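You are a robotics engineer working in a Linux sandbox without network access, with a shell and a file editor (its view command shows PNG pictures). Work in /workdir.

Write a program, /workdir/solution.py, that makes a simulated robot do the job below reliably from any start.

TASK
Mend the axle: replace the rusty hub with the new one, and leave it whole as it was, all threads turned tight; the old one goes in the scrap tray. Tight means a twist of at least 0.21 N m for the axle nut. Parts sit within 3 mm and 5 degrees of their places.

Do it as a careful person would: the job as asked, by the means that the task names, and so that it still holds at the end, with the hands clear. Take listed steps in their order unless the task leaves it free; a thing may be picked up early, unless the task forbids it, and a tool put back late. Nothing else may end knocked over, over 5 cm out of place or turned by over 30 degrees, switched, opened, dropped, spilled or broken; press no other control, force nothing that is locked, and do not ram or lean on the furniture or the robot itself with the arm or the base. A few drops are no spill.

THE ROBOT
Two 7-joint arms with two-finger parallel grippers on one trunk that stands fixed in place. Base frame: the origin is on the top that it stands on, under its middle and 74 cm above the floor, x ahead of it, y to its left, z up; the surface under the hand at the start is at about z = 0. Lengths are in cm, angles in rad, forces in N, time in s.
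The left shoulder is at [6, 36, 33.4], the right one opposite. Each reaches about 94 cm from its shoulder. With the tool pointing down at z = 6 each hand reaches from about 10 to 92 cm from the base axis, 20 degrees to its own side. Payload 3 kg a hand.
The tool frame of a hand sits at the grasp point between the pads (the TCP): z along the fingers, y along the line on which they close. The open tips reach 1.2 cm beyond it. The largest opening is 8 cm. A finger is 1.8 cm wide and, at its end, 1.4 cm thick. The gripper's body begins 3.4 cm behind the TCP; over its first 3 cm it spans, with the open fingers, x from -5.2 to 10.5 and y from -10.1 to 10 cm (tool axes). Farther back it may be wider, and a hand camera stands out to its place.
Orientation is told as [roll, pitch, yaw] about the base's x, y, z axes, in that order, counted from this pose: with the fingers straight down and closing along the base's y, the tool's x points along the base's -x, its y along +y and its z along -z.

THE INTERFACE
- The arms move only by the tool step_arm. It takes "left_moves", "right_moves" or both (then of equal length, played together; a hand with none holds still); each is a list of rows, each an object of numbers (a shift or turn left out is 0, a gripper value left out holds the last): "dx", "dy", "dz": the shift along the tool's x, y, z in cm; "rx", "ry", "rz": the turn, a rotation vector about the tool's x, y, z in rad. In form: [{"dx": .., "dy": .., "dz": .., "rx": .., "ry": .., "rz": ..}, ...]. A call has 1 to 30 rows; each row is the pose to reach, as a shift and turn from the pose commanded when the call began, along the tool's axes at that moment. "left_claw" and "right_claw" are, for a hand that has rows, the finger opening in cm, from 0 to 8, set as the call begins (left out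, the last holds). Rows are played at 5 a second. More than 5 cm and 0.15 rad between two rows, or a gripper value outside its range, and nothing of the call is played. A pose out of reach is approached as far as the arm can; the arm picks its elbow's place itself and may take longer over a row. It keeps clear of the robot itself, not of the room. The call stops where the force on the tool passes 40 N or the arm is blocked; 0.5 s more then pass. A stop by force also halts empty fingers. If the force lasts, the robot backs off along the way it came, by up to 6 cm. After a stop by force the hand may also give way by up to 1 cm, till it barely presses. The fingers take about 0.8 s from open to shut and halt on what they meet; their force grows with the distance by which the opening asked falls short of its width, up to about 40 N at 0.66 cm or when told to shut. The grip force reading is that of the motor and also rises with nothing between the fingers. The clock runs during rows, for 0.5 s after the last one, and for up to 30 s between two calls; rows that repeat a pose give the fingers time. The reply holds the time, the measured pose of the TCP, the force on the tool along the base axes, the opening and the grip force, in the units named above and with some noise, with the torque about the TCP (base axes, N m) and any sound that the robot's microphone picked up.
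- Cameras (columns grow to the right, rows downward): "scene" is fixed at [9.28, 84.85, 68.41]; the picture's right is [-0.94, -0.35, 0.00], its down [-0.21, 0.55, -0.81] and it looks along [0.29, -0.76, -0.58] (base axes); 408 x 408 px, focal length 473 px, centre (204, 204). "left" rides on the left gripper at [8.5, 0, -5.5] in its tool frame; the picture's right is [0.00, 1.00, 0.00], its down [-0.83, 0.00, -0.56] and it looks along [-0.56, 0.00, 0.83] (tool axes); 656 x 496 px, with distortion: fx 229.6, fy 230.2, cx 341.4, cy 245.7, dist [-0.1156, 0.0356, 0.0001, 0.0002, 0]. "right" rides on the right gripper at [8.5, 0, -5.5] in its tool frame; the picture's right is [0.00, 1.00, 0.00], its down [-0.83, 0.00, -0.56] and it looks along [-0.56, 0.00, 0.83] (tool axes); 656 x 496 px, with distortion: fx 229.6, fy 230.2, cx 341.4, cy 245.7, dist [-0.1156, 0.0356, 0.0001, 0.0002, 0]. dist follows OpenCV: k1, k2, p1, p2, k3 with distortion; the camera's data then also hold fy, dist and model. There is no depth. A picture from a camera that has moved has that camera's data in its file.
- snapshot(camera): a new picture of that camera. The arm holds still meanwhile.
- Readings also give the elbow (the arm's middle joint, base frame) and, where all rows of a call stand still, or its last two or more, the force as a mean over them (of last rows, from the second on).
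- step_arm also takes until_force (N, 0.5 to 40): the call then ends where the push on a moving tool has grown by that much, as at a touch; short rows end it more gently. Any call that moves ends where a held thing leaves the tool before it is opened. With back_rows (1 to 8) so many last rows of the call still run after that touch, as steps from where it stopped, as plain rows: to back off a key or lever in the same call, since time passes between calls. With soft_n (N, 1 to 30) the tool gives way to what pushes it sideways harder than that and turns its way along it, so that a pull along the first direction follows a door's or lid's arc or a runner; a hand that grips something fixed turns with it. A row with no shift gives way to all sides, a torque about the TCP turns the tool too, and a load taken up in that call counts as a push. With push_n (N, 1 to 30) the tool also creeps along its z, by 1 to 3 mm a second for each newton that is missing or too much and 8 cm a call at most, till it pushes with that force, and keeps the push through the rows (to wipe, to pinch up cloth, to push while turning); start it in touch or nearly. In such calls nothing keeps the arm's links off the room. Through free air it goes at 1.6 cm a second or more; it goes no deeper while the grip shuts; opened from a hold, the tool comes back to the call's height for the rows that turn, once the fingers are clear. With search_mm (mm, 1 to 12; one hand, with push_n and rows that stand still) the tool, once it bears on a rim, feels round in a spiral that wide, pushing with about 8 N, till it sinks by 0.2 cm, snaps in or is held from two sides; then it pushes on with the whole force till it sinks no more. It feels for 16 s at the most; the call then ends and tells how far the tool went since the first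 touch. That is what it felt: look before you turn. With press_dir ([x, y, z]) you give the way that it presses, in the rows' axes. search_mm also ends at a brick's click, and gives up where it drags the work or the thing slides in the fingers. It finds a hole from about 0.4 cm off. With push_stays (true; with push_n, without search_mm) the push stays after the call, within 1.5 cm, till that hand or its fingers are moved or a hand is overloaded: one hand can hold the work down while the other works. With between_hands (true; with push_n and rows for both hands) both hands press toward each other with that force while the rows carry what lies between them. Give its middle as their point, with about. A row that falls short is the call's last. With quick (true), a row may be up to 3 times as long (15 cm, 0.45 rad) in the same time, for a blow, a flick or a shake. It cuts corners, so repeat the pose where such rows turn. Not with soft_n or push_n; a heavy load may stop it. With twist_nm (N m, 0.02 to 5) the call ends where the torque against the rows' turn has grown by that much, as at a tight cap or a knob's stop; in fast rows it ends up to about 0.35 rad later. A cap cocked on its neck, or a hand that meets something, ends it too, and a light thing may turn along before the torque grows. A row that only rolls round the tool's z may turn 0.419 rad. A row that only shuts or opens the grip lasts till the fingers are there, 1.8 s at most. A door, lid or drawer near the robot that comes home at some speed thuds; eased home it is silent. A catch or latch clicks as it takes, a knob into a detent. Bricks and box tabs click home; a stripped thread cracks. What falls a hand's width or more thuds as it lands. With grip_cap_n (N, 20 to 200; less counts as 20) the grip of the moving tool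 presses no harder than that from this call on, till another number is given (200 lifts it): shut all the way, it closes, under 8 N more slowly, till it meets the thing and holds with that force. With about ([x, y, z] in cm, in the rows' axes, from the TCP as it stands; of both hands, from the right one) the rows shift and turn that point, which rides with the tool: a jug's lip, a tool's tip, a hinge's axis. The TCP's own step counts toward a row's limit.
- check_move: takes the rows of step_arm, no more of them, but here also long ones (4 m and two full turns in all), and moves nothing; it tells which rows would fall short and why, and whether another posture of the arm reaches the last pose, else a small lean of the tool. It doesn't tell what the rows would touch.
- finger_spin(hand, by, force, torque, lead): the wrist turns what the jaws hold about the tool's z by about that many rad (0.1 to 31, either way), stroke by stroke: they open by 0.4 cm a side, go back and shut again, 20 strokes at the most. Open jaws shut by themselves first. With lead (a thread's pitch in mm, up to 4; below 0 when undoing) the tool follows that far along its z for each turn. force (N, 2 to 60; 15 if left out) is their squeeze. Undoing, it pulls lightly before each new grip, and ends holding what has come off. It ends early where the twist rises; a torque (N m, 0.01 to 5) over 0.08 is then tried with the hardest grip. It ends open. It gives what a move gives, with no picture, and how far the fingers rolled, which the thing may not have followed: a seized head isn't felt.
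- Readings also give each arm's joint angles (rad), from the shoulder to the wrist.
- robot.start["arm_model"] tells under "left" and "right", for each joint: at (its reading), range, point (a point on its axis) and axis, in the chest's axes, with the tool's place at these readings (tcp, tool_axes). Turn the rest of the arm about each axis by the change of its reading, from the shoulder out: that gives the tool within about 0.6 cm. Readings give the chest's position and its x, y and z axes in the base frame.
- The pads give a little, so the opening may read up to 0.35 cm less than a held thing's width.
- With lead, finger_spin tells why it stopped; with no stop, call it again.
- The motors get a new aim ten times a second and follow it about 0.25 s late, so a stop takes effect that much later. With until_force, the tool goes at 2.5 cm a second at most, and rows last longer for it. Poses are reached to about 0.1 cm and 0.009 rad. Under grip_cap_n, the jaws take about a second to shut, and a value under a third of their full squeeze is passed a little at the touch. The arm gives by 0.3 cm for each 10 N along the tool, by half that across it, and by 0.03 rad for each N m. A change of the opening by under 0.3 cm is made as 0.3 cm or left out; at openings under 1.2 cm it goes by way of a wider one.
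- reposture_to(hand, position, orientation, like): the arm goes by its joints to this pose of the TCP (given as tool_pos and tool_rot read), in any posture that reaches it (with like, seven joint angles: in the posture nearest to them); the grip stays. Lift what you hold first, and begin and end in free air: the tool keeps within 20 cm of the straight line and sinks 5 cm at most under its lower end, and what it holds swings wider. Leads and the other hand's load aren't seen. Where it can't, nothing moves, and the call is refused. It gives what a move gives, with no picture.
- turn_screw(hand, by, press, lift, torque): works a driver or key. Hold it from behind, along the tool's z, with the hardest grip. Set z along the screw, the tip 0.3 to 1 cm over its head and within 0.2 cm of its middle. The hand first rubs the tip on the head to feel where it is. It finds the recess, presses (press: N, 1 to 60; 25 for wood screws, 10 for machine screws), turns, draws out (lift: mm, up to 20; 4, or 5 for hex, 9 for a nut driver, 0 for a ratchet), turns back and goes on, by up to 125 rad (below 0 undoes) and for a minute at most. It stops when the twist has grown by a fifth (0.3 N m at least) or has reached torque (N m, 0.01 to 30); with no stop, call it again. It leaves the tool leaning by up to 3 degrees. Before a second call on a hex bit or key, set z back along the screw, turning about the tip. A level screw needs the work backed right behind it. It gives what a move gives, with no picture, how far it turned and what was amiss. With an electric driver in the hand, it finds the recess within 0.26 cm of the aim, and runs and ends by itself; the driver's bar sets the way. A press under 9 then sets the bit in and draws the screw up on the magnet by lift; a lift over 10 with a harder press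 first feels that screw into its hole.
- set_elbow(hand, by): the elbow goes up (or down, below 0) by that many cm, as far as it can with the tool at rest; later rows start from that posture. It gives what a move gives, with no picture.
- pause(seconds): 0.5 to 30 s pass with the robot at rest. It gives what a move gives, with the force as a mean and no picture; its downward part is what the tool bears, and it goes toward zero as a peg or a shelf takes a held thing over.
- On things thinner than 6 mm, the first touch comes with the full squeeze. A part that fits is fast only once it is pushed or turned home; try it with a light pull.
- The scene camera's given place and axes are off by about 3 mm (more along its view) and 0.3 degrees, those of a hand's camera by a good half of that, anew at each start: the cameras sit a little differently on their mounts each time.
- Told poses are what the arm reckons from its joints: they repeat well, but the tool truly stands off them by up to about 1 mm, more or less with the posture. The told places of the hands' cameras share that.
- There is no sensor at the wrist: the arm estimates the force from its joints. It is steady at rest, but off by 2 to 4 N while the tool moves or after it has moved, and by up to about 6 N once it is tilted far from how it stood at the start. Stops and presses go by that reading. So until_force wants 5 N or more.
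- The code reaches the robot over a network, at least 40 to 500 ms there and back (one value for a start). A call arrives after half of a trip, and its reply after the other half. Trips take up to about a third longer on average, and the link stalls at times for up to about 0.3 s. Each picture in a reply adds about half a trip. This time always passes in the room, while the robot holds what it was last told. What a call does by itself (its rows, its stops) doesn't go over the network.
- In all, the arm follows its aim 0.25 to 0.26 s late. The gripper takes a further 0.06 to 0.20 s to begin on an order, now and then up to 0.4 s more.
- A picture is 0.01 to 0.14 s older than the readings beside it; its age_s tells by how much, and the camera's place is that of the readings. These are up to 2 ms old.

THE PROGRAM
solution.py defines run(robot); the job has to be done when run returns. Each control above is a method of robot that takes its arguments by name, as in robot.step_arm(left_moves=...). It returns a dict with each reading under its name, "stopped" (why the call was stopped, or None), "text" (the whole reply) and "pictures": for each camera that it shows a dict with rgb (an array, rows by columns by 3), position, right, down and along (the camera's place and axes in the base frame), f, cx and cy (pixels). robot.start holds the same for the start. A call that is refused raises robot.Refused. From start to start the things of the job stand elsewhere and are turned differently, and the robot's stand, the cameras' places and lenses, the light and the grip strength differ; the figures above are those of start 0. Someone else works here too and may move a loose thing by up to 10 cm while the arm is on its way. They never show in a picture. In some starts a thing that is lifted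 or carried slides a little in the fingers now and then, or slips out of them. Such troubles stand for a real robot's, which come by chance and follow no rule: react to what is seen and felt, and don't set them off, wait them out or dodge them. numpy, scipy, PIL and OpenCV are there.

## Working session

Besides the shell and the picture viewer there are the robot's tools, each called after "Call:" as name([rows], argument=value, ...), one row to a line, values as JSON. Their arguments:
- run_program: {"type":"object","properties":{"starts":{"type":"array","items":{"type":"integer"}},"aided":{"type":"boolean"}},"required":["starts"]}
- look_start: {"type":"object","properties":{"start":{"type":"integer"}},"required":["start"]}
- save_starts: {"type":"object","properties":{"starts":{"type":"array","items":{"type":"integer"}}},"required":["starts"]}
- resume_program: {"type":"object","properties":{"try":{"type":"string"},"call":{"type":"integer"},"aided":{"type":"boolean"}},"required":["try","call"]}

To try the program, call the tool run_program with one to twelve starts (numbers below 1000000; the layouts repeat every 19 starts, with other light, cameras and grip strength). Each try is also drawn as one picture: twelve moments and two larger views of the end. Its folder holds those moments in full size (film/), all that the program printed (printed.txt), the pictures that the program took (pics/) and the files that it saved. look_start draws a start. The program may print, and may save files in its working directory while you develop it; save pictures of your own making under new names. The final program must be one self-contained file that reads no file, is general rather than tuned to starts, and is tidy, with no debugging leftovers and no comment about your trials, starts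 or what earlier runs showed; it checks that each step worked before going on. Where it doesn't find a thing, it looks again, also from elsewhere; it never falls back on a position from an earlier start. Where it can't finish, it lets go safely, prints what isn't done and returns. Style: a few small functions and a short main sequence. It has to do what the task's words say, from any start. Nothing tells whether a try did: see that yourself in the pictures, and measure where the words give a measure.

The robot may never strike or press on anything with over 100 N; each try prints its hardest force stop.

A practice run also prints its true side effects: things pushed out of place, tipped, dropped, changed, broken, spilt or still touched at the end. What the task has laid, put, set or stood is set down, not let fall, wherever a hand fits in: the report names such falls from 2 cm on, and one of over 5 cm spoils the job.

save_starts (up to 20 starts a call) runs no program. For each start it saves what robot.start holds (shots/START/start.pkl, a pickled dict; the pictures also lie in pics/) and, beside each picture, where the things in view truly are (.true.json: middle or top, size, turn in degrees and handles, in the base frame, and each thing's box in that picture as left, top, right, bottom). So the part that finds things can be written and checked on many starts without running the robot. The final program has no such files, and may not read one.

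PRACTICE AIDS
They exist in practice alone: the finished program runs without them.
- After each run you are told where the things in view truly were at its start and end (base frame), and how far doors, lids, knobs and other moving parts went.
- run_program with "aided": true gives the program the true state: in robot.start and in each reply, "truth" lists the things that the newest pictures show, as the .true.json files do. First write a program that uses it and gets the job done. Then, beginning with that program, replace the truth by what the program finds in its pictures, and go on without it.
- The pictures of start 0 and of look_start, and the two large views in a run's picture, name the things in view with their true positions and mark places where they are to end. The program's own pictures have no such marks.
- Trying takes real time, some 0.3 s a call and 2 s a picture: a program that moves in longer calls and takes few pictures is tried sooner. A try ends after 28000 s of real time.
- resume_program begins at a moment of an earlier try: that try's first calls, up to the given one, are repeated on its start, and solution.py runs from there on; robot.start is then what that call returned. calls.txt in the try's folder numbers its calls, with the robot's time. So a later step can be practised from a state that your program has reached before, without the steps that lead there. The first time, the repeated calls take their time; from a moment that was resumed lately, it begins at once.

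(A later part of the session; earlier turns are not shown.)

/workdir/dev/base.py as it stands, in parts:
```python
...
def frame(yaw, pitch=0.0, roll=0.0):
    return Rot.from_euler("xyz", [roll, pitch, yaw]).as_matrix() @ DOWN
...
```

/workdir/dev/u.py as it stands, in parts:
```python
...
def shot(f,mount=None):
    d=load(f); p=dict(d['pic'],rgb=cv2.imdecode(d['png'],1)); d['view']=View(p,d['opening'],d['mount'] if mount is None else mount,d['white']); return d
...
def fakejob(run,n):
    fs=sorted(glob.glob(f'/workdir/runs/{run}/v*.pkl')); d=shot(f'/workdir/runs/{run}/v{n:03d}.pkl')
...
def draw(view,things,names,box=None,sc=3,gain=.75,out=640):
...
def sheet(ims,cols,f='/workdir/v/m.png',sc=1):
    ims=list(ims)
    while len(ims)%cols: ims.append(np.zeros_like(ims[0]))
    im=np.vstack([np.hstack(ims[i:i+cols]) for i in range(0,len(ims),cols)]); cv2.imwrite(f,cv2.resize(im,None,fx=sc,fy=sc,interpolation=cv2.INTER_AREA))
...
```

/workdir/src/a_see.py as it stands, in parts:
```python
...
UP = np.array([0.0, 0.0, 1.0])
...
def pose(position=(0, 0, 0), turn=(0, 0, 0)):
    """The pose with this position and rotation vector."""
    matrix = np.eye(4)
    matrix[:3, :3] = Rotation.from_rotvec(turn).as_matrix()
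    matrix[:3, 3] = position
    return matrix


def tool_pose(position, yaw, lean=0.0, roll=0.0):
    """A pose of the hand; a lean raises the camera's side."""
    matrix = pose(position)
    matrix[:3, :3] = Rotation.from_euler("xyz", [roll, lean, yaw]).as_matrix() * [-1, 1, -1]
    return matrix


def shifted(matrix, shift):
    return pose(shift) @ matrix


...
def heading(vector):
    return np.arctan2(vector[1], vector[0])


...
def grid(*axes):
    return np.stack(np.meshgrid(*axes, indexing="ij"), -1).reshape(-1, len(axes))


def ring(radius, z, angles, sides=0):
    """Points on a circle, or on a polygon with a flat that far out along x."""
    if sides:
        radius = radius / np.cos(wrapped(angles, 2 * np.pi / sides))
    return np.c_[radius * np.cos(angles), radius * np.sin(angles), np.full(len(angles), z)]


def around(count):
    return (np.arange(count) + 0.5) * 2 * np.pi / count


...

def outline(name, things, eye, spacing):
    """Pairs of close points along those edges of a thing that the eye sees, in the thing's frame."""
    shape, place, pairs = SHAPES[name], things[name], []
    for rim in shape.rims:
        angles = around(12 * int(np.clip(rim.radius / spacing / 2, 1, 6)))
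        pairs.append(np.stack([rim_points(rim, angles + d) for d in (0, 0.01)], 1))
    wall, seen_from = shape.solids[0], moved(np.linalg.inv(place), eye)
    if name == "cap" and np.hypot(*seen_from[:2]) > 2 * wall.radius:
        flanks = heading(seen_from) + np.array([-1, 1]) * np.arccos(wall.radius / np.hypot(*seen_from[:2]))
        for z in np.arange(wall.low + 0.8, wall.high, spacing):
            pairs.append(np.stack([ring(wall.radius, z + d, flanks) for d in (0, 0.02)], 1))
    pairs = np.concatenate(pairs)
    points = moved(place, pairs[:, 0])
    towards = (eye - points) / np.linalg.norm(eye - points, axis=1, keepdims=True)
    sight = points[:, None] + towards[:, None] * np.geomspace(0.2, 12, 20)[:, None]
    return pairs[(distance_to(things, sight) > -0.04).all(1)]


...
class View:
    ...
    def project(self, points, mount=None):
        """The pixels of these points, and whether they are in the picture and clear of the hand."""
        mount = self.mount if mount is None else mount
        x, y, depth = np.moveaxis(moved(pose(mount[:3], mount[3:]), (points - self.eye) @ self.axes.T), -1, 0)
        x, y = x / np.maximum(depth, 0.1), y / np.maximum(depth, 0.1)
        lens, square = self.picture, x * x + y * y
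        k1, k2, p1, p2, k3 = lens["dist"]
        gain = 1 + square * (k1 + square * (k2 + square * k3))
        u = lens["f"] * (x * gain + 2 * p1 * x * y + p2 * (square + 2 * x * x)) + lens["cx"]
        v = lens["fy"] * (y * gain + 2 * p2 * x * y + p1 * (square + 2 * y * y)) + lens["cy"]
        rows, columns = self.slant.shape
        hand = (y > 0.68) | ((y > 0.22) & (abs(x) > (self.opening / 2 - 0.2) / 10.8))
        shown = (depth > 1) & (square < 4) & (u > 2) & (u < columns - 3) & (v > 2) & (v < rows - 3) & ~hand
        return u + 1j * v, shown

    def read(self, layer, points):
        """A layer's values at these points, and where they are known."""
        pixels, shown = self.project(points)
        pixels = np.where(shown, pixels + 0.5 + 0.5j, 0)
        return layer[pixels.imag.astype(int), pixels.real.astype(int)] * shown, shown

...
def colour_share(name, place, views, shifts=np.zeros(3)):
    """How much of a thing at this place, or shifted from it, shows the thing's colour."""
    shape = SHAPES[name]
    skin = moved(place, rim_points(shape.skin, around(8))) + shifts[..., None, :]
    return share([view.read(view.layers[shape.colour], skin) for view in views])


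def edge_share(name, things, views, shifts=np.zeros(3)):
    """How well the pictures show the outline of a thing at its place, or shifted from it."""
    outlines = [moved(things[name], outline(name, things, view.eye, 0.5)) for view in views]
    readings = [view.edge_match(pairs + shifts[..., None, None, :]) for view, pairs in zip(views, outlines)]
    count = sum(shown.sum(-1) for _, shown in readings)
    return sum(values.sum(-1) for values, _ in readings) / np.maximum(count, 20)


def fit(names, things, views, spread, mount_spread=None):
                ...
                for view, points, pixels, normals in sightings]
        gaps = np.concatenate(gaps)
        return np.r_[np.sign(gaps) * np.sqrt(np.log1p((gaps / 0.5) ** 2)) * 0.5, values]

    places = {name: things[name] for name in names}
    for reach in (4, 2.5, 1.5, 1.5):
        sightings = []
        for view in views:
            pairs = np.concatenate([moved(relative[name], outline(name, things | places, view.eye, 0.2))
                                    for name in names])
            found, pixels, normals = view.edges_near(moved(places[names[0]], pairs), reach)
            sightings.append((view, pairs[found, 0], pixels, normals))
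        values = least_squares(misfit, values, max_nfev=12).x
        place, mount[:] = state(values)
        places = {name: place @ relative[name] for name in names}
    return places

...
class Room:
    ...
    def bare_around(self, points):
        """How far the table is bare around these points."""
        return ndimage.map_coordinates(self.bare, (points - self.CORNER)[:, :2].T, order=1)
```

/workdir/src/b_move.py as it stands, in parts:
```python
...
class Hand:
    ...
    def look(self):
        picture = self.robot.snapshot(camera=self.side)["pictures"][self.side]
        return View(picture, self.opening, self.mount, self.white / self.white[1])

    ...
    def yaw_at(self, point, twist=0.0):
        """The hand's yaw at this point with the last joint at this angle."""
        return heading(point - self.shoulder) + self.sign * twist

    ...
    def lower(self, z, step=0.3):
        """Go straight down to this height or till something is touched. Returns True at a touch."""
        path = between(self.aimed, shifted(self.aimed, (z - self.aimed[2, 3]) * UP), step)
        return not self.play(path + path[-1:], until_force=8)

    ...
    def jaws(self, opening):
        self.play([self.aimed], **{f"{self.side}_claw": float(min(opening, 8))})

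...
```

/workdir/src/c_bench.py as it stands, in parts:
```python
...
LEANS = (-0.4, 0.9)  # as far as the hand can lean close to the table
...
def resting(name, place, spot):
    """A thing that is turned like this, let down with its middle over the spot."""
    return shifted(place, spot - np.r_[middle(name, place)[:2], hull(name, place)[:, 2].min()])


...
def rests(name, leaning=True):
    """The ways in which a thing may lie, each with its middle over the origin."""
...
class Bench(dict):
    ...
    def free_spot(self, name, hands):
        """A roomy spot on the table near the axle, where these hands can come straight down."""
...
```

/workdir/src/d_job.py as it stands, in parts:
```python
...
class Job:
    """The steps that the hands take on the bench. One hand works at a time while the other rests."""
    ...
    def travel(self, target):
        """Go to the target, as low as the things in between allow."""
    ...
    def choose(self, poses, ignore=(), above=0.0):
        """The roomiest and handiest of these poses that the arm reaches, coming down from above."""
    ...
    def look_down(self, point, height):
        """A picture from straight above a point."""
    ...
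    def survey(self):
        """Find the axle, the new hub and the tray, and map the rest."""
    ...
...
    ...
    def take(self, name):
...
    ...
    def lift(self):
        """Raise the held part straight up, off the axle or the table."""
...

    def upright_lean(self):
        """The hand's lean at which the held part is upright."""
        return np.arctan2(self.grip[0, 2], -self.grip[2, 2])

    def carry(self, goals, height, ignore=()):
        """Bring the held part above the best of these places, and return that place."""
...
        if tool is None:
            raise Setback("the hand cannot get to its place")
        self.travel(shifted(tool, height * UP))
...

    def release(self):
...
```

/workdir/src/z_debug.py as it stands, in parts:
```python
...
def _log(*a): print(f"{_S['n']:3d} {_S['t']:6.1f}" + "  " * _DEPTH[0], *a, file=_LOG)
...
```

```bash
        self.bench[name] = self.hand.pose @ self.grip
        return seen

    def check(self, name):
        """Look whether a thing is where it should be, and search for it if it isn't."""
        if name not in self.bench or not self.bench.measure(name, [self.hand.look()], 1.0):
            self.find(name)

    def find(self, name):
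        """Search for a thing that has fallen or was moved: first near its last place, then all over the table."""
        last = self.bench.pop(name, self.hand.pose)[:3, 3] * [1, 1, 0]
        for hand, shift in ((None, 0), (self.hands[0], 0), (self.hands[1], 0), (self.hands[0], 5)):
            self.use(hand or self.hand)
            views = self.look_around(shift) if hand else [self.look_down(last, 26)]
            if any(self.look_closely(name, guess, views) for guess in self.bench.guesses(name, views)[:3]):
                return
        raise GiveUp(f"the {name} was not found")

    def look_closely(self, name, guess, views):
        """See whether a missing thing lies near this place, and how."""
        corners, near = hull(name, guess), middle(name, guess)
        close = self.look_down(np.r_[near[:2], corners[:, 2].max()], 6 + np.ptp(corners[:, 0]) / 2)
        return self.bench.recognise(name, near, [close, min(views, key=lambda view: np.linalg.norm(view.eye - near))])

    # ------------------------------------------------------------ handling

    def plan_grasp(self, name):
        """Take the hand that gets at a part, and return its pose and the ease that it needs."""
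        bench, on_axle = self.bench, self.bench.on_axle(name)
        for hand in self.hands_for(bench[name][:3, 3], PARTS[name].lean, self.fitter(name)):
            self.use(hand)
            for ease in (0,) if on_axle else (0, -0.3, 0.3, -0.6, 0.6):
                tool = self.choose(bench.grasps(name, ease), bench.stack() if on_axle else [name], 6)
                if tool is not None:
                    return tool, ease
        raise GiveUp(f"no hand can get at the {name}")

    def reach_for(self, name):
        """Bring the open fingers around a part, correcting by sight on the way."""
        tool, ease = self.plan_grasp(name)
        bench, hand, on_axle = self.bench, self.hand, self.bench.on_axle(name)
        hover = max(hull(name, bench[name])[:, 2].max(), AXLE_TIP * on_axle) + 3.2 - tool[2, 3]
        hand.jaws(PARTS[name].width + 2.8)
        for height in (hover, 0):
            if height:
                self.travel(shifted(tool, height * UP))
            elif hand.lower(tool[2, 3], 0.45) and hand.pose[2, 3] > tool[2, 3] + 0.3:
                raise Setback("the fingers met something")
            view = hand.look()
            if on_axle:
                bench.measure_axle(view)
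            if not bench.measure(name, [view], 1.5 if height and not on_axle else 0.5):
                raise Setback("it is no longer there")
            tool = min(bench.grasps(name, ease), key=lambda other: np.linalg.norm(difference(tool, other)[3:]))
            hand.aim(shifted(tool, height * UP))

    def take(self, name):
        """Grip a part and lift it clear; the nut is unscrewed."""
        self.reach_for(name)
        bench, hand = self.bench, self.hand
        grip = np.linalg.inv(hand.pose) @ bench[name]
        if name == "nut" and bench.over_axle(bench[name][:3, 3], 0.5) and upright(bench[name]):
            hand.jaws(4.5)
            hand.spin(-1, "come off")
        else:
            hand.jaws(0)
        if abs(hand.opening - PARTS[name].width) > 0.6:
            raise Setback("the fingers did not get hold of it")
        self.held, self.grip = name, grip
        if bench.on_axle(name):
            hand.rise(1.0, step=0.15)
        self.lift()

    def lift(self):
        """Raise the held part straight up, off the axle or the table."""
        self.bench[self.held] = self.hand.pose @ self.grip
        clear = AXLE_TIP + 1.3 - hull(self.held, self.bench[self.held])[:, 2].min()
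        self.hand.rise(max(clear, 0.1) if self.bench.on_axle(self.held) else 1.5)

    def upright_lean(self):
        """The hand's lean at which the held part is upright."""
        return np.arctan2(self.grip[0, 2], -self.grip[2, 2])

    def carry(self, goals, height, ignore=()):
        """Bring the held part above the best of these places, and return that place."""
        tool = self.choose([goal @ np.linalg.inv(self.grip) for goal in goals], [self.held, *ignore], height)
        if tool is None:
            raise Setback("the hand cannot get to its place")
        self.travel(shifted(tool, height * UP))
        return tool @ self.grip

    def release(self):
        """Open the fingers and raise them till they are above everything around them."""
        if self.held:
            self.bench[self.held], self.held = self.hand.pose @ self.grip, None
        self.hand.jaws(self.hand.opening + 1.6)
        lifts = np.arange(0, 20, 0.5)
        below = self.hand.pose[:3, 3] + grid([-3, 0, 3], [-3, 0, 3], [-2.8]) + lifts[:, None, None] * UP
        blocked = (distance_to(self.bench, below).min(1) < 0.3) | (below[:, 0, 2] < 0)
        self.hand.rise(lifts[blocked].max(initial=0) + 0.5)

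    def set_down(self, spot):
        """Put the held part down on this spot, as upright as the hand can turn it."""
        name, hand, lean = self.held, self.hand, np.clip(self.upright_lean(), *LEANS)
        goal = self.carry([resting(name, tool_pose(spot, yaw, lean) @ self.grip, spot) for yaw in around(16)], 1.5)
        self.measure_grip(hand.look())
        hand.aim(shifted(goal, 1.2 * UP) @ np.linalg.inv(self.grip))
        if not hand.lower(hand.pose[2, 3] - 2.5, 0.2):
            raise Setback("it did not come to stand")
        self.release()
        if tilt_of(goal) < 0.6:
            goal = pose(turn=heading(goal[:3, 0]) * UP)
        self.bench[name] = resting(name, goal, np.r_[middle(name, self.bench[name])[:2], spot[2]])
        self.check(name)

    def park(self):
        """Put the held part down on the open table."""
        self.set_down(self.bench.free_spot(self.held, [self.hand, self.fitter(self.held)]))

    def slide_on(self, name, depth):
        """Bring the held part down over the axle till its underside is at this height."""
        bench, hand = self.bench, self.hand
        turns = np.arange(4) * np.pi / 2 + self.studs if name == "new hub" else around(16)
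        goals = [bench["axle"] @ pose(depth * UP, turn * UP) for turn in turns]
        goal, view = self.carry(goals, AXLE_TIP + 1.3 - depth, bench.stack()), hand.look()
        if not self.measure_grip(view):
            raise Setback("it sits askew in the fingers")
        bench.measure_axle(view, name)
        goal[:3, 3] = moved(bench["axle"], depth * UP)
        tool = goal @ np.linalg.inv(self.grip)
        hand.aim(shifted(tool, (AXLE_TIP + 0.6 - depth) * UP))
        hand.lower(tool[2, 3] - 0.5)
        if hand.pose[2, 3] > tool[2, 3] + 0.3:
            hand.press(9, search_mm=4)
        if hand.pose[2, 3] > tool[2, 3] + 0.45:
            raise Setback("it does not go onto the axle")

    def press_home(self):
        """Press the held cap till it clicks."""
        for force in (20, 30):
            self.hand.press(force, rows=8)
            if "snap" in self.hand.text:
                return
        raise Setback("it does not click home")

    def let_go(self):
        """After a setback: put down what the hand still holds, and draw back."""
        if self.held and abs(self.hand.opening - PARTS[self.held].width) < 0.6 and "left the" not in self.hand.stopped:
            self.lift()
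            self.park()
        else:
            self.release()

    # ------------------------------------------------------------ the steps; each says whether it is done

    def take_off(self, name):
        if self.bench[name][2, 3] > 0.3 or not upright(self.bench[name]):
            self.take(name)
            self.park()
        return self.bench[name][2, 3] <= 0.3 and upright(self.bench[name])

    def scrap(self, name):
        self.check("tray")
        if not self.bench.in_tray(name):
            self.take(name)
            self.set_down(moved(self.bench["tray"], TRAY_FLOOR * UP))
        return self.bench.in_tray(name)

    def put_on(self, name):
        if name in ("new hub", "spacer") and self.bench.seated(name):
            return True
        self.take(name)
        if self.hand is not self.fitter(name) or abs(self.upright_lean() - PARTS[name].lean) > 0.15:
            self.park()
            return False
        self.slide_on(name, THREAD_START if name == "nut" else PARTS[name].seat)
        if name == "cap":
            self.press_home()
        if name == "nut":
            self.held, self.bench[name] = None, self.bench.seat(name)
            self.hand.spin(1, "rose to the torque", torque=TIGHT)
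        self.release()
        self.check(name)
        return self.bench.seated(name)

    def keep_at(self, step, name):
        """Do a step; after a setback let go, look where the part is and do it again."""
        setback = None
        for _ in range(TRIES):
            try:
                if setback:
                    self.let_go()
                    self.check(name)
                    setback = None
                if step(name):
                    return
            except Setback as error:
                setback = error
                print(f"{name}: {setback}")
        raise GiveUp("it did not work in several tries")


def run(robot):
    job = Job(robot)
    steps = [(job.take_off, "cap"), (job.take_off, "nut"), (job.take_off, "spacer"), (job.scrap, "rusty hub"),
             (job.put_on, "new hub"), (job.put_on, "spacer"), (job.put_on, "nut"), (job.put_on, "cap")]
    try:
        job.survey()
        while steps:
            job.keep_at(*steps[0])
            steps.pop(0)
        print("The axle is mended.")
    except (GiveUp, Setback, robot.Refused) as reason:
        print(f"Stopped: {reason}. Not done:", ", ".join(f"{step.__name__} {name}" for step, name in steps))
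E
rm src/c_job.py
python3 - <<'E'
p='/workdir/src/a_see.py'; s=open(p).read()
s=s.replace('''    """A step did not work."""
''','''    """A step did not work and can be tried again."""


class GiveUp(Exception):
    """The job cannot be finished."""
''')
open(p,'w').write(s)
E
cat > mk.sh <<'E'
#!/bin/sh
# mk.sh [debug files...]: build solution.py
cd /workdir; cat src/a_see.py src/b_move.py src/c_bench.py src/d_job.py "$@" > solution.py; python3 -m py_compile solution.py && wc -l solution.py
E
cat > src/z_debug.py <<'E'


# ======== debug wrapper (not part of the final program)
import pickle, time as _time
np.set_printoptions(precision=2, suppress=True, linewidth=220)
_NM = {'dust cap': 'cap', 'axle nut': 'nut', 'thrust spacer': 'spacer', 'rusty hub': 'rusty hub', 'new hub': 'new hub', 'scrap tray': 'tray'}
_LOG, _DEPTH, _S, _STACK = open("log.txt", "w", buffering=1), [0], dict(t=0, n=0, truth={}, job=None, shots=[]), []
def _log(*a): print(f"{_S['n']:3d} {_S['t']:6.1f}" + "  " * _DEPTH[0], *a, file=_LOG)
class _Counting:
    def __init__(s, r): s._r, s.start = r, r.start
    def __getattr__(s, k):
        def call(**a): _S['n'] += 1; return getattr(s._r, k)(**a)
        return call
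class _Robot:
    def __init__(s, r): s._r, s.start, s.Refused = _Counting(r), r.start, r.Refused
    def __getattr__(s, k):
        def call(**a):
            hook = globals().get("_HOOK")
            r = hook(s._r, k, a) if hook else getattr(s._r, k)(**a)
            _S['t'] = r.get('time', _S['t']); j = _S['job']; sd = j.hand.side
            for t in r.get('truth') or []:
                if t['name'] in _NM and k == 'snapshot': _S['truth'][_NM[t['name']]] = t
            if k == 'snapshot':
                p = dict(r['pictures'][a['camera']]); h = j.hand
                pickle.dump(dict(pic={q: v for q, v in p.items() if q != 'rgb'}, png=cv2.imencode('.png', p['rgb'])[1], truth=r.get('truth'), things=dict(j.bench), mount=h.mount.copy(), white=h.white / h.white[1], opening=h.opening, tool=h.pose, held=j.held, grip=j.grip, stack=list(_STACK), who=_S.get('who'), side=sd, studs=j.studs), open(f"v{_S['n']:03d}.pkl", "wb"))
                _log("snapshot")
            elif k == 'check_move':
                if "every row is in reach" not in r['text']: _log("check: NO", r['text'].split("\n")[-1][:130])
            else:
                ex = [l[:60] for l in r['text'].split("\n") if l.startswith(("heard", "fingers rolled")) or ("out of reach" in l and k != 'set_elbow')]
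                o = {q: (len(v) if q.endswith('moves') else v) for q, v in a.items() if q not in ('press_dir', 'hand', 'force', 'lead')}
                _log(k[:4] + ('R' if sd == 'right' else ''), *[f"{q[-5:]}={v:.3g}" for q, v in o.items()], np.array(r[sd + '_tool_pos']), np.array(r[sd + '_tool_rot']), 'F', np.array(r[sd + '_wrist_force']).round(), 'op', r[sd + '_opening'], *(['q', np.array(r[sd + '_joint angles']).round(1)] if k != 'step_arm' or len(a.get(sd + '_moves', [])) > 12 else []), (r['stopped'] or '').split('hand): ')[-1][:60], *ex)
            return r
        return call
def _vs(name):
    j, t = _S['job'], _S['truth'].get(name)
    if name not in j.bench: return f"(true {t.get('centre')} tilt {t.get('tilt')})" if t else ''
    p = j.bench[name]; m = middle(name, p)
    o = f"at {m} yaw {np.degrees(heading(p[:3, 0])):.0f} tilt {np.degrees(tilt_of(p)):.0f}"
    if t: o += f" ERR {m - (t.get('centre') or t['top'])} true tilt {t.get('tilt')} yaw {t['yaw']}"
    return o
def _wrap(cls, name):
    f = getattr(cls, name)
    def g(self, *a, **k):
        if cls is Job: _S['job'] = self
        j = _S['job']; who = a[0] if a and isinstance(a[0], str) else j.held
        if who and name in ('find', 'take', 'check'): _S['who'] = who
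        if name not in ('measure', 'measure_grip', 'measure_axle', 'refine', 'travel', 'lift', 'guesses', 'recognise', 'release', 'carry'): _log(">", name, who or '', _vs(who) if name in ('take',) else '')
        _DEPTH[0] += 1; _STACK.append(name); before = j.bench.get('axle'); g0 = j.grip
        try: r = f(self, *a, **k)
        except (Setback, GiveUp) as e:
            if not hasattr(e, 'told'): _log("SETBACK", e); e.told = 1
            raise
        finally: _DEPTH[0] -= 1; _STACK.pop()
        if name == 'refine': _S['match'] = r[0]
        if name == 'refine' and 'measure' not in _STACK: _log("refine", who, f"{r[0]:.2f}", middle(who, r[1]), f"tilt {np.degrees(tilt_of(a[1])):.0f}->{np.degrees(tilt_of(r[1])):.0f}")
        if name == 'measure': _log("measure", who, r, f"m={_S['match']:.2f}", _vs(who))
        if name == 'measure_grip': _log("grip", who, r, f"e={edge_share(who, j.bench, [a[0]]):.2f}", 'change', difference(g0, j.grip), _vs(who))
        if name in ('measure_axle', 'calibrate'): _log("axle", j.bench['axle'][:3, 3], difference(before, j.bench['axle'])[:3], j.hand.mount if name == 'calibrate' else '')
        if name in ('take_off', 'scrap', 'put_on', 'find', 'look_closely'): _log("<", name, who, r, _vs(who), f"cpu {_time.process_time():.0f}")
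        return r
    g.__name__ = name; setattr(cls, name, g)
for _n in "survey calibrate measure measure_axle measure_grip refine guesses recognise travel lift look_closely check find take carry release set_down slide_on press_home let_go take_off scrap put_on turn_over".split():
    for _c in (Job, Bench):
        if hasattr(_c, _n): _wrap(_c, _n)
_run = run
def run(robot):
    try: _run(_Robot(robot))
    finally: _log("END cpu", _time.process_time())
E
cat > src/y_drops.py <<'E'


# ======== practice drops (not part of the final program)
_DROP_P = 0.3
def _HOOK(robot, name, args):
    j = _S['job']
    if 'rng' not in _S: _S['rng'] = np.random.default_rng(int(robot.start['pictures']['left']['rgb'].sum()) % 100000)
    rng = _S['rng']
    if name == 'step_arm' and j and j.held and _STACK[-1] in ('travel', 'lift') and _S.get('drops', 0) < 7 and rng.random() < _DROP_P * (0.4 if _STACK[-1] == 'lift' else 1):
        _S['drops'] = _S.get('drops', 0) + 1; sd = j.hand.side; mv, cl = sd + '_moves', sd + '_claw'
        rows = args[mv]; k = int(rng.integers(1, max(2, len(rows) - 1)))
        P = [pose([r[q] for q in ROW_KEYS[:3]], [r[q] for q in ROW_KEYS[3:]]) for r in rows]
        r = robot.step_arm(**{mv: rows[:k]})
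        rest = [dict(zip(ROW_KEYS, map(float, difference(np.eye(4), np.linalg.inv(P[k - 1]) @ p)))) for p in P[k:k + 2]] or [{}]
        _log("PRACTICE DROP", j.held, "at", np.array(r[sd + '_tool_pos']))
        robot.step_arm(**{mv: rest, cl: min(8, r[sd + '_opening'] + 0.9)})
        r = dict(robot.step_arm(**{mv: [{}], cl: 0})); r['stopped'] = 'practice: it left the tool'
        return r
    return getattr(robot, name)(**args)
E
python3 - <<'E'
p='/workdir/dev/u.py'; s=open(p).read()
s=s.replace("exec(open('/workdir/src/a_see.py').read()+open('/workdir/src/b_move.py').read()+open('/workdir/src/c_job.py').read())","exec(''.join(open(f'/workdir/src/{n}.py').read() for n in ('a_see','b_move','c_bench','d_job')))")
i=s.index('def fakejob'); j=s.index('def draw')
s=s[:i]+'''_rooms={}
def fakejob(run,n):
    fs=sorted(glob.glob(f'/workdir/runs/{run}/v*.pkl')); d=shot(f'/workdir/runs/{run}/v{n:03d}.pkl')
    st=load('/workdir/shots/0/start.pkl'); j=Job(types.SimpleNamespace(start=st)); j.bench.update(d['things']); j.held,j.grip=d['held'],d['grip']
    h=j.hand=j.hands[d.get('side')=='right']; h.aimed=h.pose=d['tool']; h.opening=d['opening']; h.twist=h.twist_at(h.pose); h.mount=d['mount']
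    if run not in _rooms: _rooms[run]=Room([shot(f)['view'] for f in fs[:5]],shot(fs[5])['things'])
    j.bench.room=_rooms[run]; return j,d
NM = {'dust cap': 'cap', 'axle nut': 'nut', 'thrust spacer': 'spacer', 'rusty hub': 'rusty hub', 'new hub': 'new hub', 'scrap tray': 'tray'}
def truth(d,name): return next((t for t in d['truth'] or [] if NM.get(t['name'])==name and 'centre' in t),None)
'''+s[j:]
open(p,'w').write(s)
E
./mk.sh src/z_debug.py src/y_drops.py
cat > dev/t6.py <<'E'
exec(open('/workdir/dev/u.py').read())
ims=[]
for run,n in (('021_start0',40),('021_start3',39),('021_start15',39),('021_start9',43)):
    j,d=fakejob(run,n); b=j.bench; b.pop('cap'); t=time.time()
    R=Bench.refine
    def rf(self,*a):
        r=R(self,*a); print('   ',round(r[0],2),middle(a[0],r[1]),round(np.degrees(tilt_of(r[1])))); return r
    Bench.refine=rf
    print(run,truth(d,'cap')); g=b.guesses('cap',[d['view']]); print(len(g),time.time()-t); Bench.refine=R
    if g: ims.append(draw(d['view'],b|{'cap':g[0]},['cap'],sc=6,out=400))
sheet(ims,4)
E
ls runs/021_start9/v04*; python3 dev/t6.py
```

```text
1096 solution.py
runs/021_start9/v041.pkl
runs/021_start9/v045.pkl
runs/021_start9/v049.pkl
021_start0 {'name': 'dust cap', 'centre': [58.8, -51.1, 2.4], 'size': [4.7, 4.7, 4.4], 'yaw': -92.0, 'tilt': 90, 'foot_top_z': [-1.0, 5.7]}
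    0.26 [37.74 31.49  4.51] 179
    0.13 [ 8.38 27.31  1.89] 178
    0.36 [40.52 33.78  4.89] 93
    0.43 [  2.17 -27.43   2.61] 89
    0.24 [42.71 37.7   4.71] 93
4 1.113605260848999
021_start3 {'name': 'dust cap', 'centre': [17.1, -19.2, 2.4], 'size': [4.7, 4.7, 4.4], 'yaw': -13.0, 'tilt': 90, 'foot_top_z': [-0.4, 5.1]}
    0.42 [27.42 30.09  4.88] 86
    0.39 [43.55 58.07  2.23] 92
    0.38 [20.7 29.5  4.9] 92
    0.31 [12.61 39.66  2.34] 90
    0.28 [42.23 54.65  2.34] 90
5 0.8422646522521973
021_start15 {'name': 'dust cap', 'centre': [25.1, 6.6, 2.4], 'size': [4.7, 4.7, 4.4], 'yaw': -88.0, 'tilt': 90, 'foot_top_z': [-0.8, 5.5]}
    0.5 [25.35  6.46  1.96] 176
    0.34 [34.01  3.28 13.63] 0
    0.48 [11.68 34.48  2.66] 88
    0.22 [30.16 19.48  5.38] 176
    0.21 [44.45 39.3   2.22] 94
5 1.0555613040924072Traceback (most recent call last):
  File "/workdir/dev/t6.py", line 4, in <module>
    j,d=fakejob(run,n); b=j.bench; b.pop('cap'); t=time.time()
        ~~~~~~~^^^^^^^
  File "<string>", line 9, in fakejob
  File "<string>", line 6, in shot
  File "<string>", line 4, in load
FileNotFoundError: [Errno 2] No such file or directory: '/workdir/runs/021_start9/v043.pkl'
```

```bash
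cd /workdir && cat > dev/t7.py <<'E'
exec(open('/workdir/dev/u.py').read())
ims=[]
for run,n in (('021_start3',39),('021_start15',39)):
    j,d=fakejob(run,n); b=j.bench; b.pop('cap'); t=truth(d,'cap'); v=d['view']
    res=[]
    for w in rests('cap',False)[1:25]:
        p=shifted(w,np.r_[t['centre'][:2],0]); res.append((edge_share('cap',b|{'cap':p},[v]),p))
    e,p=max(res,key=lambda r:r[0]); print(e,np.degrees(heading(p[:3,2])),t['yaw'],colour_share('cap',p,[v]),b.room.bare_around(np.array([t['centre']])))
    ims.append(draw(v,b|{'cap':p},['cap'],sc=8,out=480))
    px,_=v.project(np.array(t['centre'])); x,y=int(px.real)-40,int(px.imag)-40
    ims.append(cv2.resize(np.ascontiguousarray(v.picture['rgb'][y:y+80,x:x+80,::-1]),(480,480),interpolation=cv2.INTER_CUBIC))
    L=np.dstack([v.layers['table']*255,v.layers['grey']*255,abs(v.slant)*255]).astype(np.uint8)
    ims.append(cv2.resize(L[y:y+80,x:x+80],(480,480),interpolation=0))
sheet(ims,3)
E
python3 dev/t7.py
```

```text
0.0 7.499999999999999 -13.0 0.0 [12.93]
0.5345071613028934 97.5 -88.0 1.0 [18.9]
```

View /workdir/v/m.png

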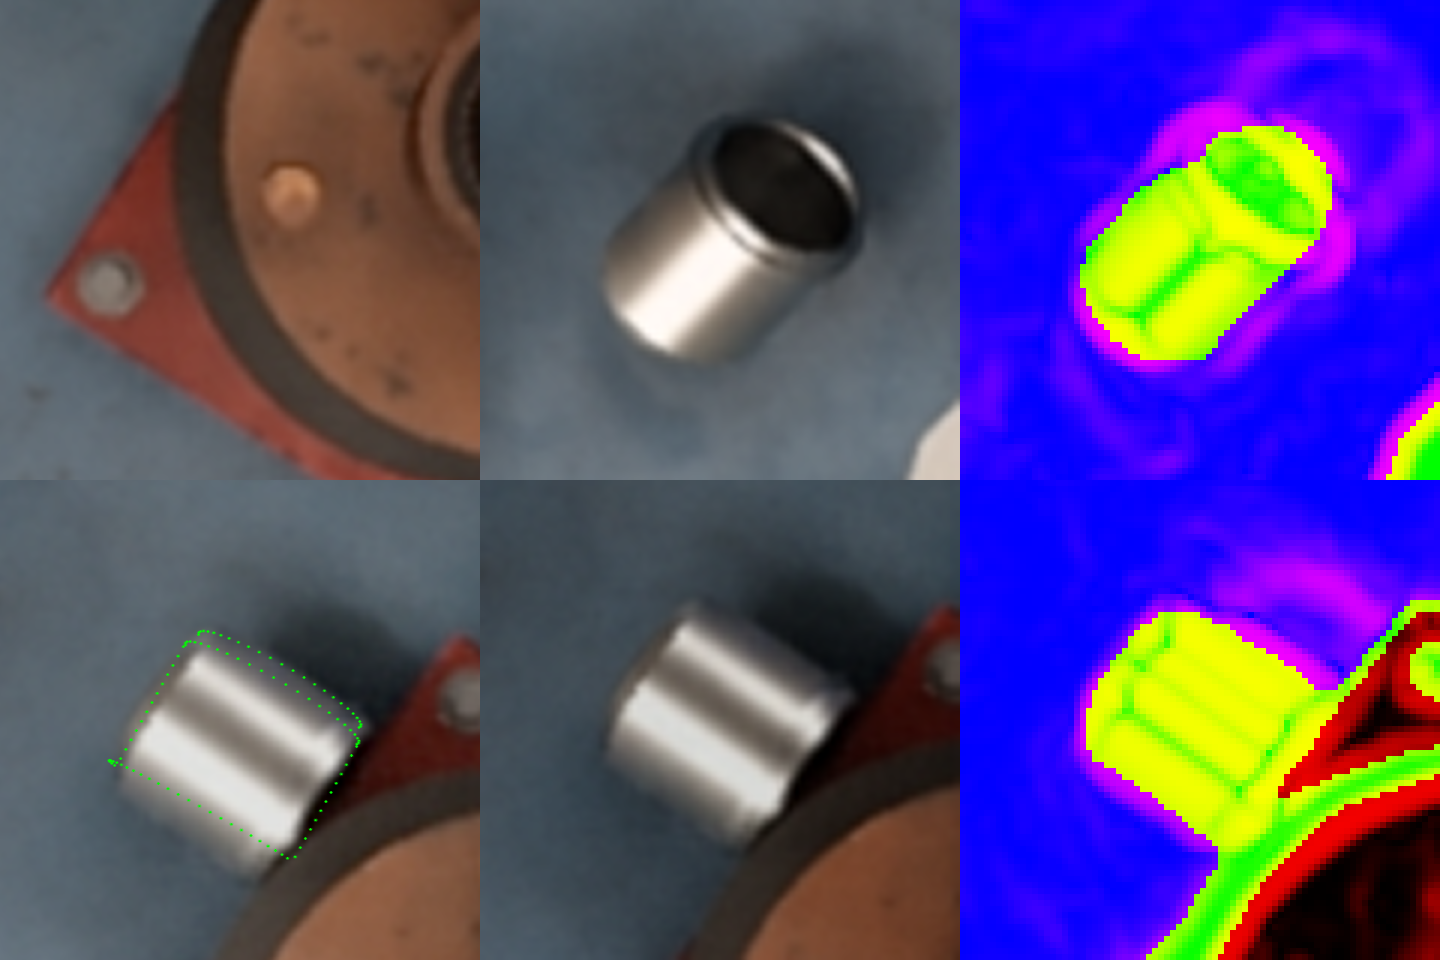

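```bash
cd /workdir && python3 - <<'E'
p='/workdir/src/a_see.py'; s=open(p).read()
s=s.replace('''        hand = (y > 0.68) | ((y > 0.22) & (abs(x) > (self.opening / 2 - 0.2) / 10.8))
''','''        inner, outer = (self.opening / 2 - 0.2) / 10.8, (self.opening / 2 + 1.9) * (0.075 + 0.11 * y)
        hand = (y > 0.68) | ((y > 0.22) & (abs(x) > inner) & (abs(x) < outer + 0.25 * (y - 0.22)))
''')
open(p,'w').write(s)
E
cat > dev/t8.py <<'E'
exec(open('/workdir/dev/u.py').read())
ims=[]
for run,n in (('021_start3',39),('021_start3',3),('021_start9',49),('021_start15',46)):
    d=shot(f'/workdir/runs/{run}/v{n:03d}.pkl'); v=d['view']
    g=grid(np.arange(-2,2,.02),np.arange(0,1.3,.02),[1.])*20@v.axes+v.eye
    px,sh=v.project(g); im=np.ascontiguousarray(v.picture['rgb'][...,::-1])
    for p in px[~sh]:
        if 0<=p.real<656 and 0<=p.imag<496: im[int(p.imag),int(p.real)]=(0,0,255)
    ims.append(im[240:])
sheet(ims,2)
E
python3 dev/t8.py
```

```text
(no output)
```

View /workdir/v/m.png

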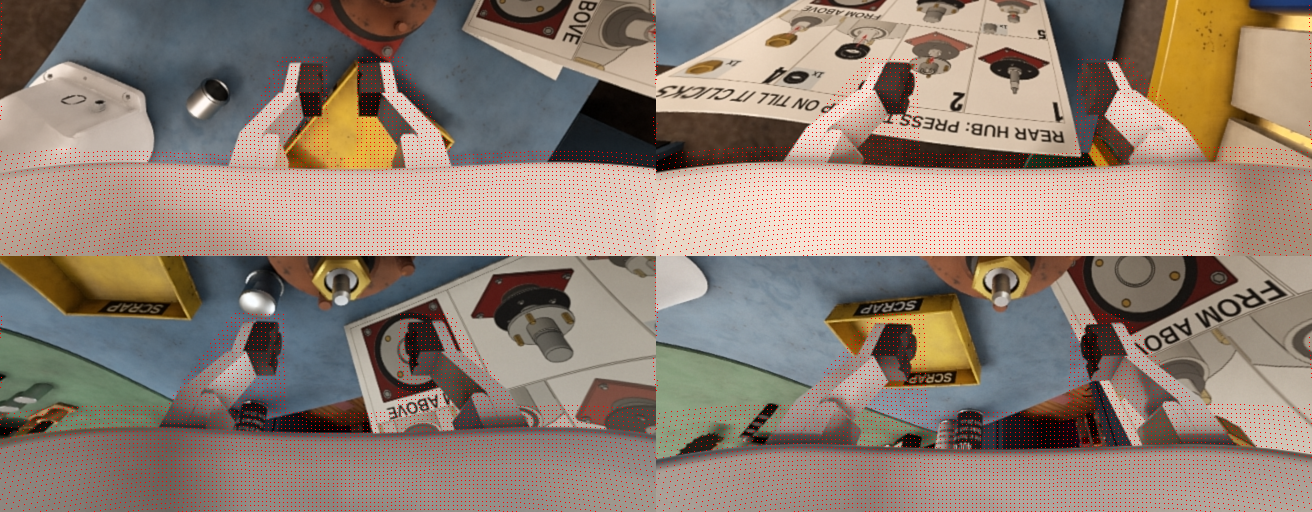

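```bash
cd /workdir && cat > src/x_capdata.py <<'E'


# ======== practice: data of toppled caps
def _views(job, p, tag):
    _S['who'] = tag
    job.look_down(np.r_[p[:2] + [8, 9], 0], 26); job.look_down(np.r_[p[:2], 4.5], 8.5)
    for tw in (1.2, 0, -1.2, -2.4):
        t = job.choose([tool_pose(np.r_[p[:2], z], job.hand.yaw_at(p, tw), 0.0) for z in (9,)])
        if t is not None: job.travel(t); job.hand.look()
def _true(job):
    job.hand.look(); t = _S['truth']['cap']; _log('TRUE', t); return np.array(t['centre']), t['tilt']
def _run(robot):
    job = Job(robot); b = job.bench; job.survey(); job.take('cap'); h = job.hand
    spot = b.free_spot('rusty hub', [h])
    def put(lean):
        goal = job.carry([resting('cap', tool_pose(spot, yaw, lean) @ job.grip, spot) for yaw in around(16)], 1.5)
        h.lower(h.pose[2, 3] - 2.5, 0.2); job.release(); robot.pause(seconds=2); job.look_down(spot, 26)
        p, tilt = _true(job); return goal, p, tilt
    def grab():
        tool, ease = job.plan_grasp('cap'); h.jaws(7.5); job.travel(shifted(tool, 5 * UP)); h.look(); h.lower(tool[2, 3], 0.45); h.look(); h.jaws(0)
        job.held, job.grip = 'cap', np.linalg.inv(h.pose) @ b['cap']; job.lift(); h.look()
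    def lying(p, head):
        b.pop('cap', 0); v = job.look_down(np.r_[p[:2], 4.5], 8.5)
        c = [resting('cap', pose(turn=(head + d) * UP) @ pose(turn=(0, np.pi / 2, 0)), p * [1, 1, 0]) for d in np.arange(-0.7, 0.71, 0.1)]
        b['cap'] = max(c, key=lambda q: edge_share('cap', b | {'cap': q}, [v])); _log('POSE', b['cap'][:3, 2], head)
    goal, p, tilt = put(0.95)
    if tilt < 80: return
    lying(p, heading(goal[:3, 2])); _views(job, p, 'lying')
    b['cap'] = resting('cap', pose(turn=np.pi * UP) @ b['cap'], p * [1, 1, 0]); grab()
    goal, p, tilt = put(np.clip(job.upright_lean(), *LEANS))
    if tilt < 170: return
    b['cap'] = resting('cap', pose(turn=(0, np.pi, 0)), p * [1, 1, 0]); _views(job, p, 'upturned'); grab()
    goal, p, tilt = put(np.clip(job.upright_lean(), *LEANS))
    if not 80 < tilt < 100: return
    lying(p, heading(goal[:3, 2])); _views(job, p, 'lying'); grab()
    goal, p, tilt = put(np.clip(job.upright_lean(), *LEANS))
    b['cap'] = resting('cap', pose(), p * [1, 1, 0]); _views(job, p, 'upright')
E
python3 - <<'E'
p='/workdir/src/a_see.py'; s=open(p).read()
s=s.replace('''def outline(name, things, eye, spacing):
    """Pairs of close points along those edges of a thing that the eye sees, in the thing's frame."""''','''def outline(name, things, eye, spacing, gleams=(-0.5, 0, 0.5)):
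    """Pairs of close points along those edges of a thing that the eye sees, in the thing's frame.

    The cap's wall also shows by its flanks, and by gleams that run along it somewhere between them.
    """''')
s=s.replace('''        flanks = heading(seen_from) + np.array([-1, 1]) * np.arccos(wall.radius / np.hypot(*seen_from[:2]))
''','''        flank = np.arccos(wall.radius / np.hypot(*seen_from[:2]))
        angles = heading(seen_from) + np.r_[-flank, flank, gleams]
''').replace("ring(wall.radius, z + d, flanks)","ring(wall.radius, z + d, angles)")
s=s.replace("outline(name, things | places, view.eye, 0.2))","outline(name, things | places, view.eye, 0.2, ()))")
open(p,'w').write(s)
E
./mk.sh src/z_debug.py src/x_capdata.py
```

```text
1119 solution.py
```

Call:
run_program(starts=[1,4,9,12,25,36], aided=true)

```text
start 1: the program ran to its end; ended at 247 s after 180 calls; force stops 0; side effects: none; picture: runs/024_start1/film.png
truly, at the start (base frame, cm): new hub middle [26.6, 41.8, 2.6], turned -60.0 degrees; dust cap middle [30.0, 9.0, 13.7], turned -90.0 degrees; rusty hub middle [30.0, 9.0, 8.8], turned -90.0 degrees; wheel hub leaflet middle [52.1, 39.7, 13.3], turned -86.0 degrees
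truly, at the end (base frame, cm): new hub middle [26.6, 41.8, 2.6], turned -60.0 degrees; thrust spacer middle [30.0, 9.0, 11.9], turned -90.0 degrees; axle nut middle [30.0, 9.0, 13.0], turned -90.0 degrees; dust cap middle [49.1, 1.5, 2.2], turned -90.0 degrees; rusty hub middle [30.0, 9.0, 8.8], turned -90.0 degrees; scrap tray top [19.1, -15.2, 0.4], turned -118.0 degrees; scrap tray middle [19.1, -15.2, 1.8], turned -118.0 degrees; rust loosener can middle [63.0, -34.0, 11.0], turned -110.0 degrees; wheel hub leaflet middle [52.1, 39.7, 13.3], turned -86.0 degrees

start 4: the program crashed; ended at 112 s after 74 calls; force stops 0; side effects: wh cap is still touched; picture: runs/024_start4/film.png
truly, at the start (base frame, cm): new hub middle [38.5, 22.7, 2.6], turned 46.0 degrees; dust cap middle [35.0, 4.0, 13.7], turned -90.0 degrees; rusty hub middle [35.0, 4.0, 8.8], turned -90.0 degrees; rust loosener can middle [68.0, -39.0, 11.0], turned -110.0 degrees; wheel hub leaflet middle [59.4, 27.6, 13.3], turned -88.0 degrees; brake cleaner can middle [69.0, -48.0, 9.8], turned -78.0 degrees; oil bottle middle [68.0, -69.0, 11.2], turned -82.0 degrees
truly, at the end (base frame, cm): new hub middle [38.5, 22.7, 2.6], turned 46.0 degrees; dust cap middle [19.5, 5.6, 10.9], turned -123.0 degrees; rusty hub middle [35.0, 4.0, 8.8], turned -90.0 degrees; scrap tray top [31.2, -23.7, 0.4], turned -57.0 degrees; scrap tray middle [31.2, -23.7, 1.8], turned -57.0 degrees; wheel hub leaflet middle [59.4, 27.6, 13.3], turned -88.0 degrees
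Traceback (most recent call last):
  File "solution.py", line 1081, in run
    try: _run(_Robot(robot))
         ~~~~^^^^^^^^^^^^^^^
  File "solution.py", line 1112, in _run
    goal, p, tilt = put(np.clip(job.upright_lean(), *LEANS))
                    ~~~^^^^^^^^^^^^^^^^^^^^^^^^^^^^^^^^^^^^^
  File "solution.py", line 1098, in put
    goal = job.carry([resting('cap', tool_pose(spot, yaw, lean) @ job.grip, spot) for yaw in around(16)], 1.5)
  File "solution.py", line 1063, in g
    try: r = f(self, *a, **k)
             ~^^^^^^^^^^^^^^^
  File "solution.py", line 888, in carry
    self.travel(shifted(tool, height * UP))
    ~~~~~~~~~~~^^^^^^^^^^^^^^^^^^^^^^^^^^^^
  File "solution.py", line 1063, in g
    try: r = f(self, *a, **k)
             ~^^^^^^^^^^^^^^^
  File "solution.py", line 696, in travel
    self.hand.go(*raised[stride * (need[0] == 0):-1:stride], *raised[-1:] * int(need[-1] > 0), target, step=3.5)
    ~~~~~~~~~~~~^^^^^^^^^^^^^^^^^^^^^^^^^^^^^^^^^^^^^^^^^^^^^^^^^^^^^^^^^^^^^^^^^^^^^^^^^^^^^^^^^^^^^^^^^^^^^^^^
  File "solution.py", line 442, in go
    raise Setback("the arm did not get there")
<run_path>.Setback: the arm did not get there

start 9: the program crashed; ended at 62 s after 37 calls; force stops 0; side effects: wh cap is still touched; picture: runs/024_start9/film.png
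truly, at the start (base frame, cm): new hub middle [33.5, 40.9, 2.6], turned 100.0 degrees; dust cap middle [30.0, 19.0, 13.7], turned -90.0 degrees; rusty hub middle [30.0, 19.0, 8.8], turned -90.0 degrees; scrap tray top [19.9, -10.1, 0.4], turned -121.0 degrees; wheel hub leaflet middle [56.3, 30.8, 13.3], turned -89.0 degrees; rust loosener can middle [63.0, -24.0, 11.0], turned -110.0 degrees
truly, at the end (base frame, cm): new hub middle [33.5, 40.9, 2.6], turned 100.0 degrees; thrust spacer middle [30.0, 19.0, 11.9], turned -90.0 degrees; axle nut middle [30.0, 19.0, 13.0], turned -90.0 degrees; dust cap middle [30.0, 19.0, 18.7], turned -90.0 degrees; rusty hub middle [30.0, 19.0, 8.8], turned -90.0 degrees; scrap tray top [19.9, -10.1, 0.4], turned -121.0 degrees; wheel hub leaflet middle [56.3, 30.8, 13.3], turned -89.0 degrees; scrap tray middle [19.9, -10.1, 1.8], turned -121.0 degrees
Traceback (most recent call last):
  File "solution.py", line 1081, in run
    try: _run(_Robot(robot))
         ~~~~^^^^^^^^^^^^^^^
  File "solution.py", line 1108, in _run
    goal, p, tilt = put(0.95)
                    ~~~^^^^^^
  File "solution.py", line 1098, in put
    goal = job.carry([resting('cap', tool_pose(spot, yaw, lean) @ job.grip, spot) for yaw in around(16)], 1.5)
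  File "solution.py", line 1063, in g
    try: r = f(self, *a, **k)
             ~^^^^^^^^^^^^^^^
  File "solution.py", line 887, in carry
    raise Setback("the hand cannot get to its place")
<run_path>.Setback: the hand cannot get to its place

start 12: the program ran to its end; ended at 225 s after 178 calls; force stops 0; side effects: none; picture: runs/024_start12/film.png
truly, at the start (base frame, cm): new hub middle [38.2, 48.4, 2.6], turned 155.0 degrees; dust cap middle [35.0, 14.0, 13.7], turned -90.0 degrees; rusty hub middle [35.0, 14.0, 8.8], turned -90.0 degrees; scrap tray top [22.5, -9.5, 0.4], turned -84.0 degrees; wheel hub leaflet middle [60.0, 42.1, 13.3], turned -92.0 degrees
truly, at the end (base frame, cm): new hub middle [38.2, 48.4, 2.6], turned 155.0 degrees; thrust spacer middle [35.0, 14.0, 11.9], turned -90.0 degrees; axle nut middle [35.0, 14.0, 13.0], turned -90.0 degrees; dust cap middle [55.4, 2.6, 2.2], turned 39.0 degrees; rusty hub middle [35.0, 14.0, 8.8], turned -90.0 degrees; scrap tray top [22.5, -9.5, 0.4], turned -84.0 degrees; rust loosener can middle [68.0, -29.0, 11.0], turned -110.0 degrees; scrap tray middle [22.5, -9.5, 1.8], turned -84.0 degrees; wheel hub leaflet middle [60.0, 42.1, 13.3], turned -92.0 degrees; brake cleaner can middle [69.0, -38.0, 9.8], turned -78.0 degrees

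start 25: the program ran to its end; ended at 230 s after 179 calls; force stops 0; side effects: none; picture: runs/024_start25/film.png
truly, at the start (base frame, cm): new hub middle [35.5, 29.2, 2.6], turned -89.0 degrees; dust cap middle [30.0, 9.0, 13.7], turned -90.0 degrees; rusty hub middle [30.0, 9.0, 8.8], turned -90.0 degrees; scrap tray top [25.2, -15.8, 0.4], turned -60.0 degrees; wheel hub leaflet middle [57.4, 33.7, 13.3], turned -96.0 degrees; rust loosener can middle [63.0, -34.0, 11.0], turned -110.0 degrees
truly, at the end (base frame, cm): new hub middle [35.5, 29.2, 2.6], turned -89.0 degrees; thrust spacer middle [30.0, 9.0, 11.9], turned -90.0 degrees; axle nut middle [30.0, 9.0, 13.0], turned -90.0 degrees; dust cap middle [48.4, -1.8, 2.2], turned 41.0 degrees; rusty hub middle [30.0, 9.0, 8.8], turned -90.0 degrees; scrap tray top [25.2, -15.8, 0.4], turned -60.0 degrees; scrap tray middle [25.2, -15.8, 1.8], turned -60.0 degrees; rust loosener can middle [63.0, -34.0, 11.0], turned -110.0 degrees; wheel hub leaflet middle [57.4, 33.7, 13.3], turned -96.0 degrees; brake cleaner can middle [64.0, -43.0, 9.8], turned -78.0 degrees

start 36: the program crashed; ended at 208 s after 146 calls; force stops 0; side effects: none; picture: runs/024_start36/film.png
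truly, at the start (base frame, cm): new hub middle [25.5, 31.3, 2.6], turned -37.0 degrees; dust cap middle [35.0, 4.0, 13.7], turned -90.0 degrees; rusty hub middle [35.0, 4.0, 8.8], turned -90.0 degrees; scrap tray top [48.2, -14.6, 0.4], turned -129.0 degrees; rust loosener can middle [68.0, -39.0, 11.0], turned -110.0 degrees; brake cleaner can middle [69.0, -48.0, 9.8], turned -78.0 degrees; wheel hub leaflet middle [59.6, 24.0, 13.3], turned -96.0 degrees; oil bottle middle [68.0, -69.0, 11.2], turned -82.0 degrees
truly, at the end (base frame, cm): new hub middle [25.5, 31.3, 2.6], turned -37.0 degrees; thrust spacer middle [35.0, 4.0, 11.9], turned -90.0 degrees; axle nut middle [35.0, 4.0, 13.0], turned -90.0 degrees; dust cap middle [18.6, 4.0, 2.4], turned 145.0 degrees; rusty hub middle [35.0, 4.0, 8.8], turned -90.0 degrees; scrap tray top [48.2, -14.6, 0.4], turned -129.0 degrees; scrap tray middle [48.2, -14.6, 1.8], turned -129.0 degrees; wheel hub leaflet middle [59.6, 24.0, 13.3], turned -96.0 degrees
Traceback (most recent call last):
  File "solution.py", line 1081, in run
    try: _run(_Robot(robot))
         ~~~~^^^^^^^^^^^^^^^
  File "solution.py", line 1117, in _run
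    lying(p, heading(goal[:3, 2])); _views(job, p, 'lying'); grab()
                                                             ~~~~^^
  File "solution.py", line 1102, in grab
    tool, ease = job.plan_grasp('cap'); h.jaws(7.5); job.travel(shifted(tool, 5 * UP)); h.look(); h.lower(tool[2, 3], 0.45); h.look(); h.jaws(0)
                                                     ~~~~~~~~~~^^^^^^^^^^^^^^^^^^^^^^^
  File "solution.py", line 1063, in g
    try: r = f(self, *a, **k)
             ~^^^^^^^^^^^^^^^
  File "solution.py", line 696, in travel
    self.hand.go(*raised[stride * (need[0] == 0):-1:stride], *raised[-1:] * int(need[-1] > 0), target, step=3.5)
    ~~~~~~~~~~~~^^^^^^^^^^^^^^^^^^^^^^^^^^^^^^^^^^^^^^^^^^^^^^^^^^^^^^^^^^^^^^^^^^^^^^^^^^^^^^^^^^^^^^^^^^^^^^^^
  File "solution.py", line 442, in go
    raise Setback("the arm did not get there")
<run_path>.Setback: the arm did not get there
```

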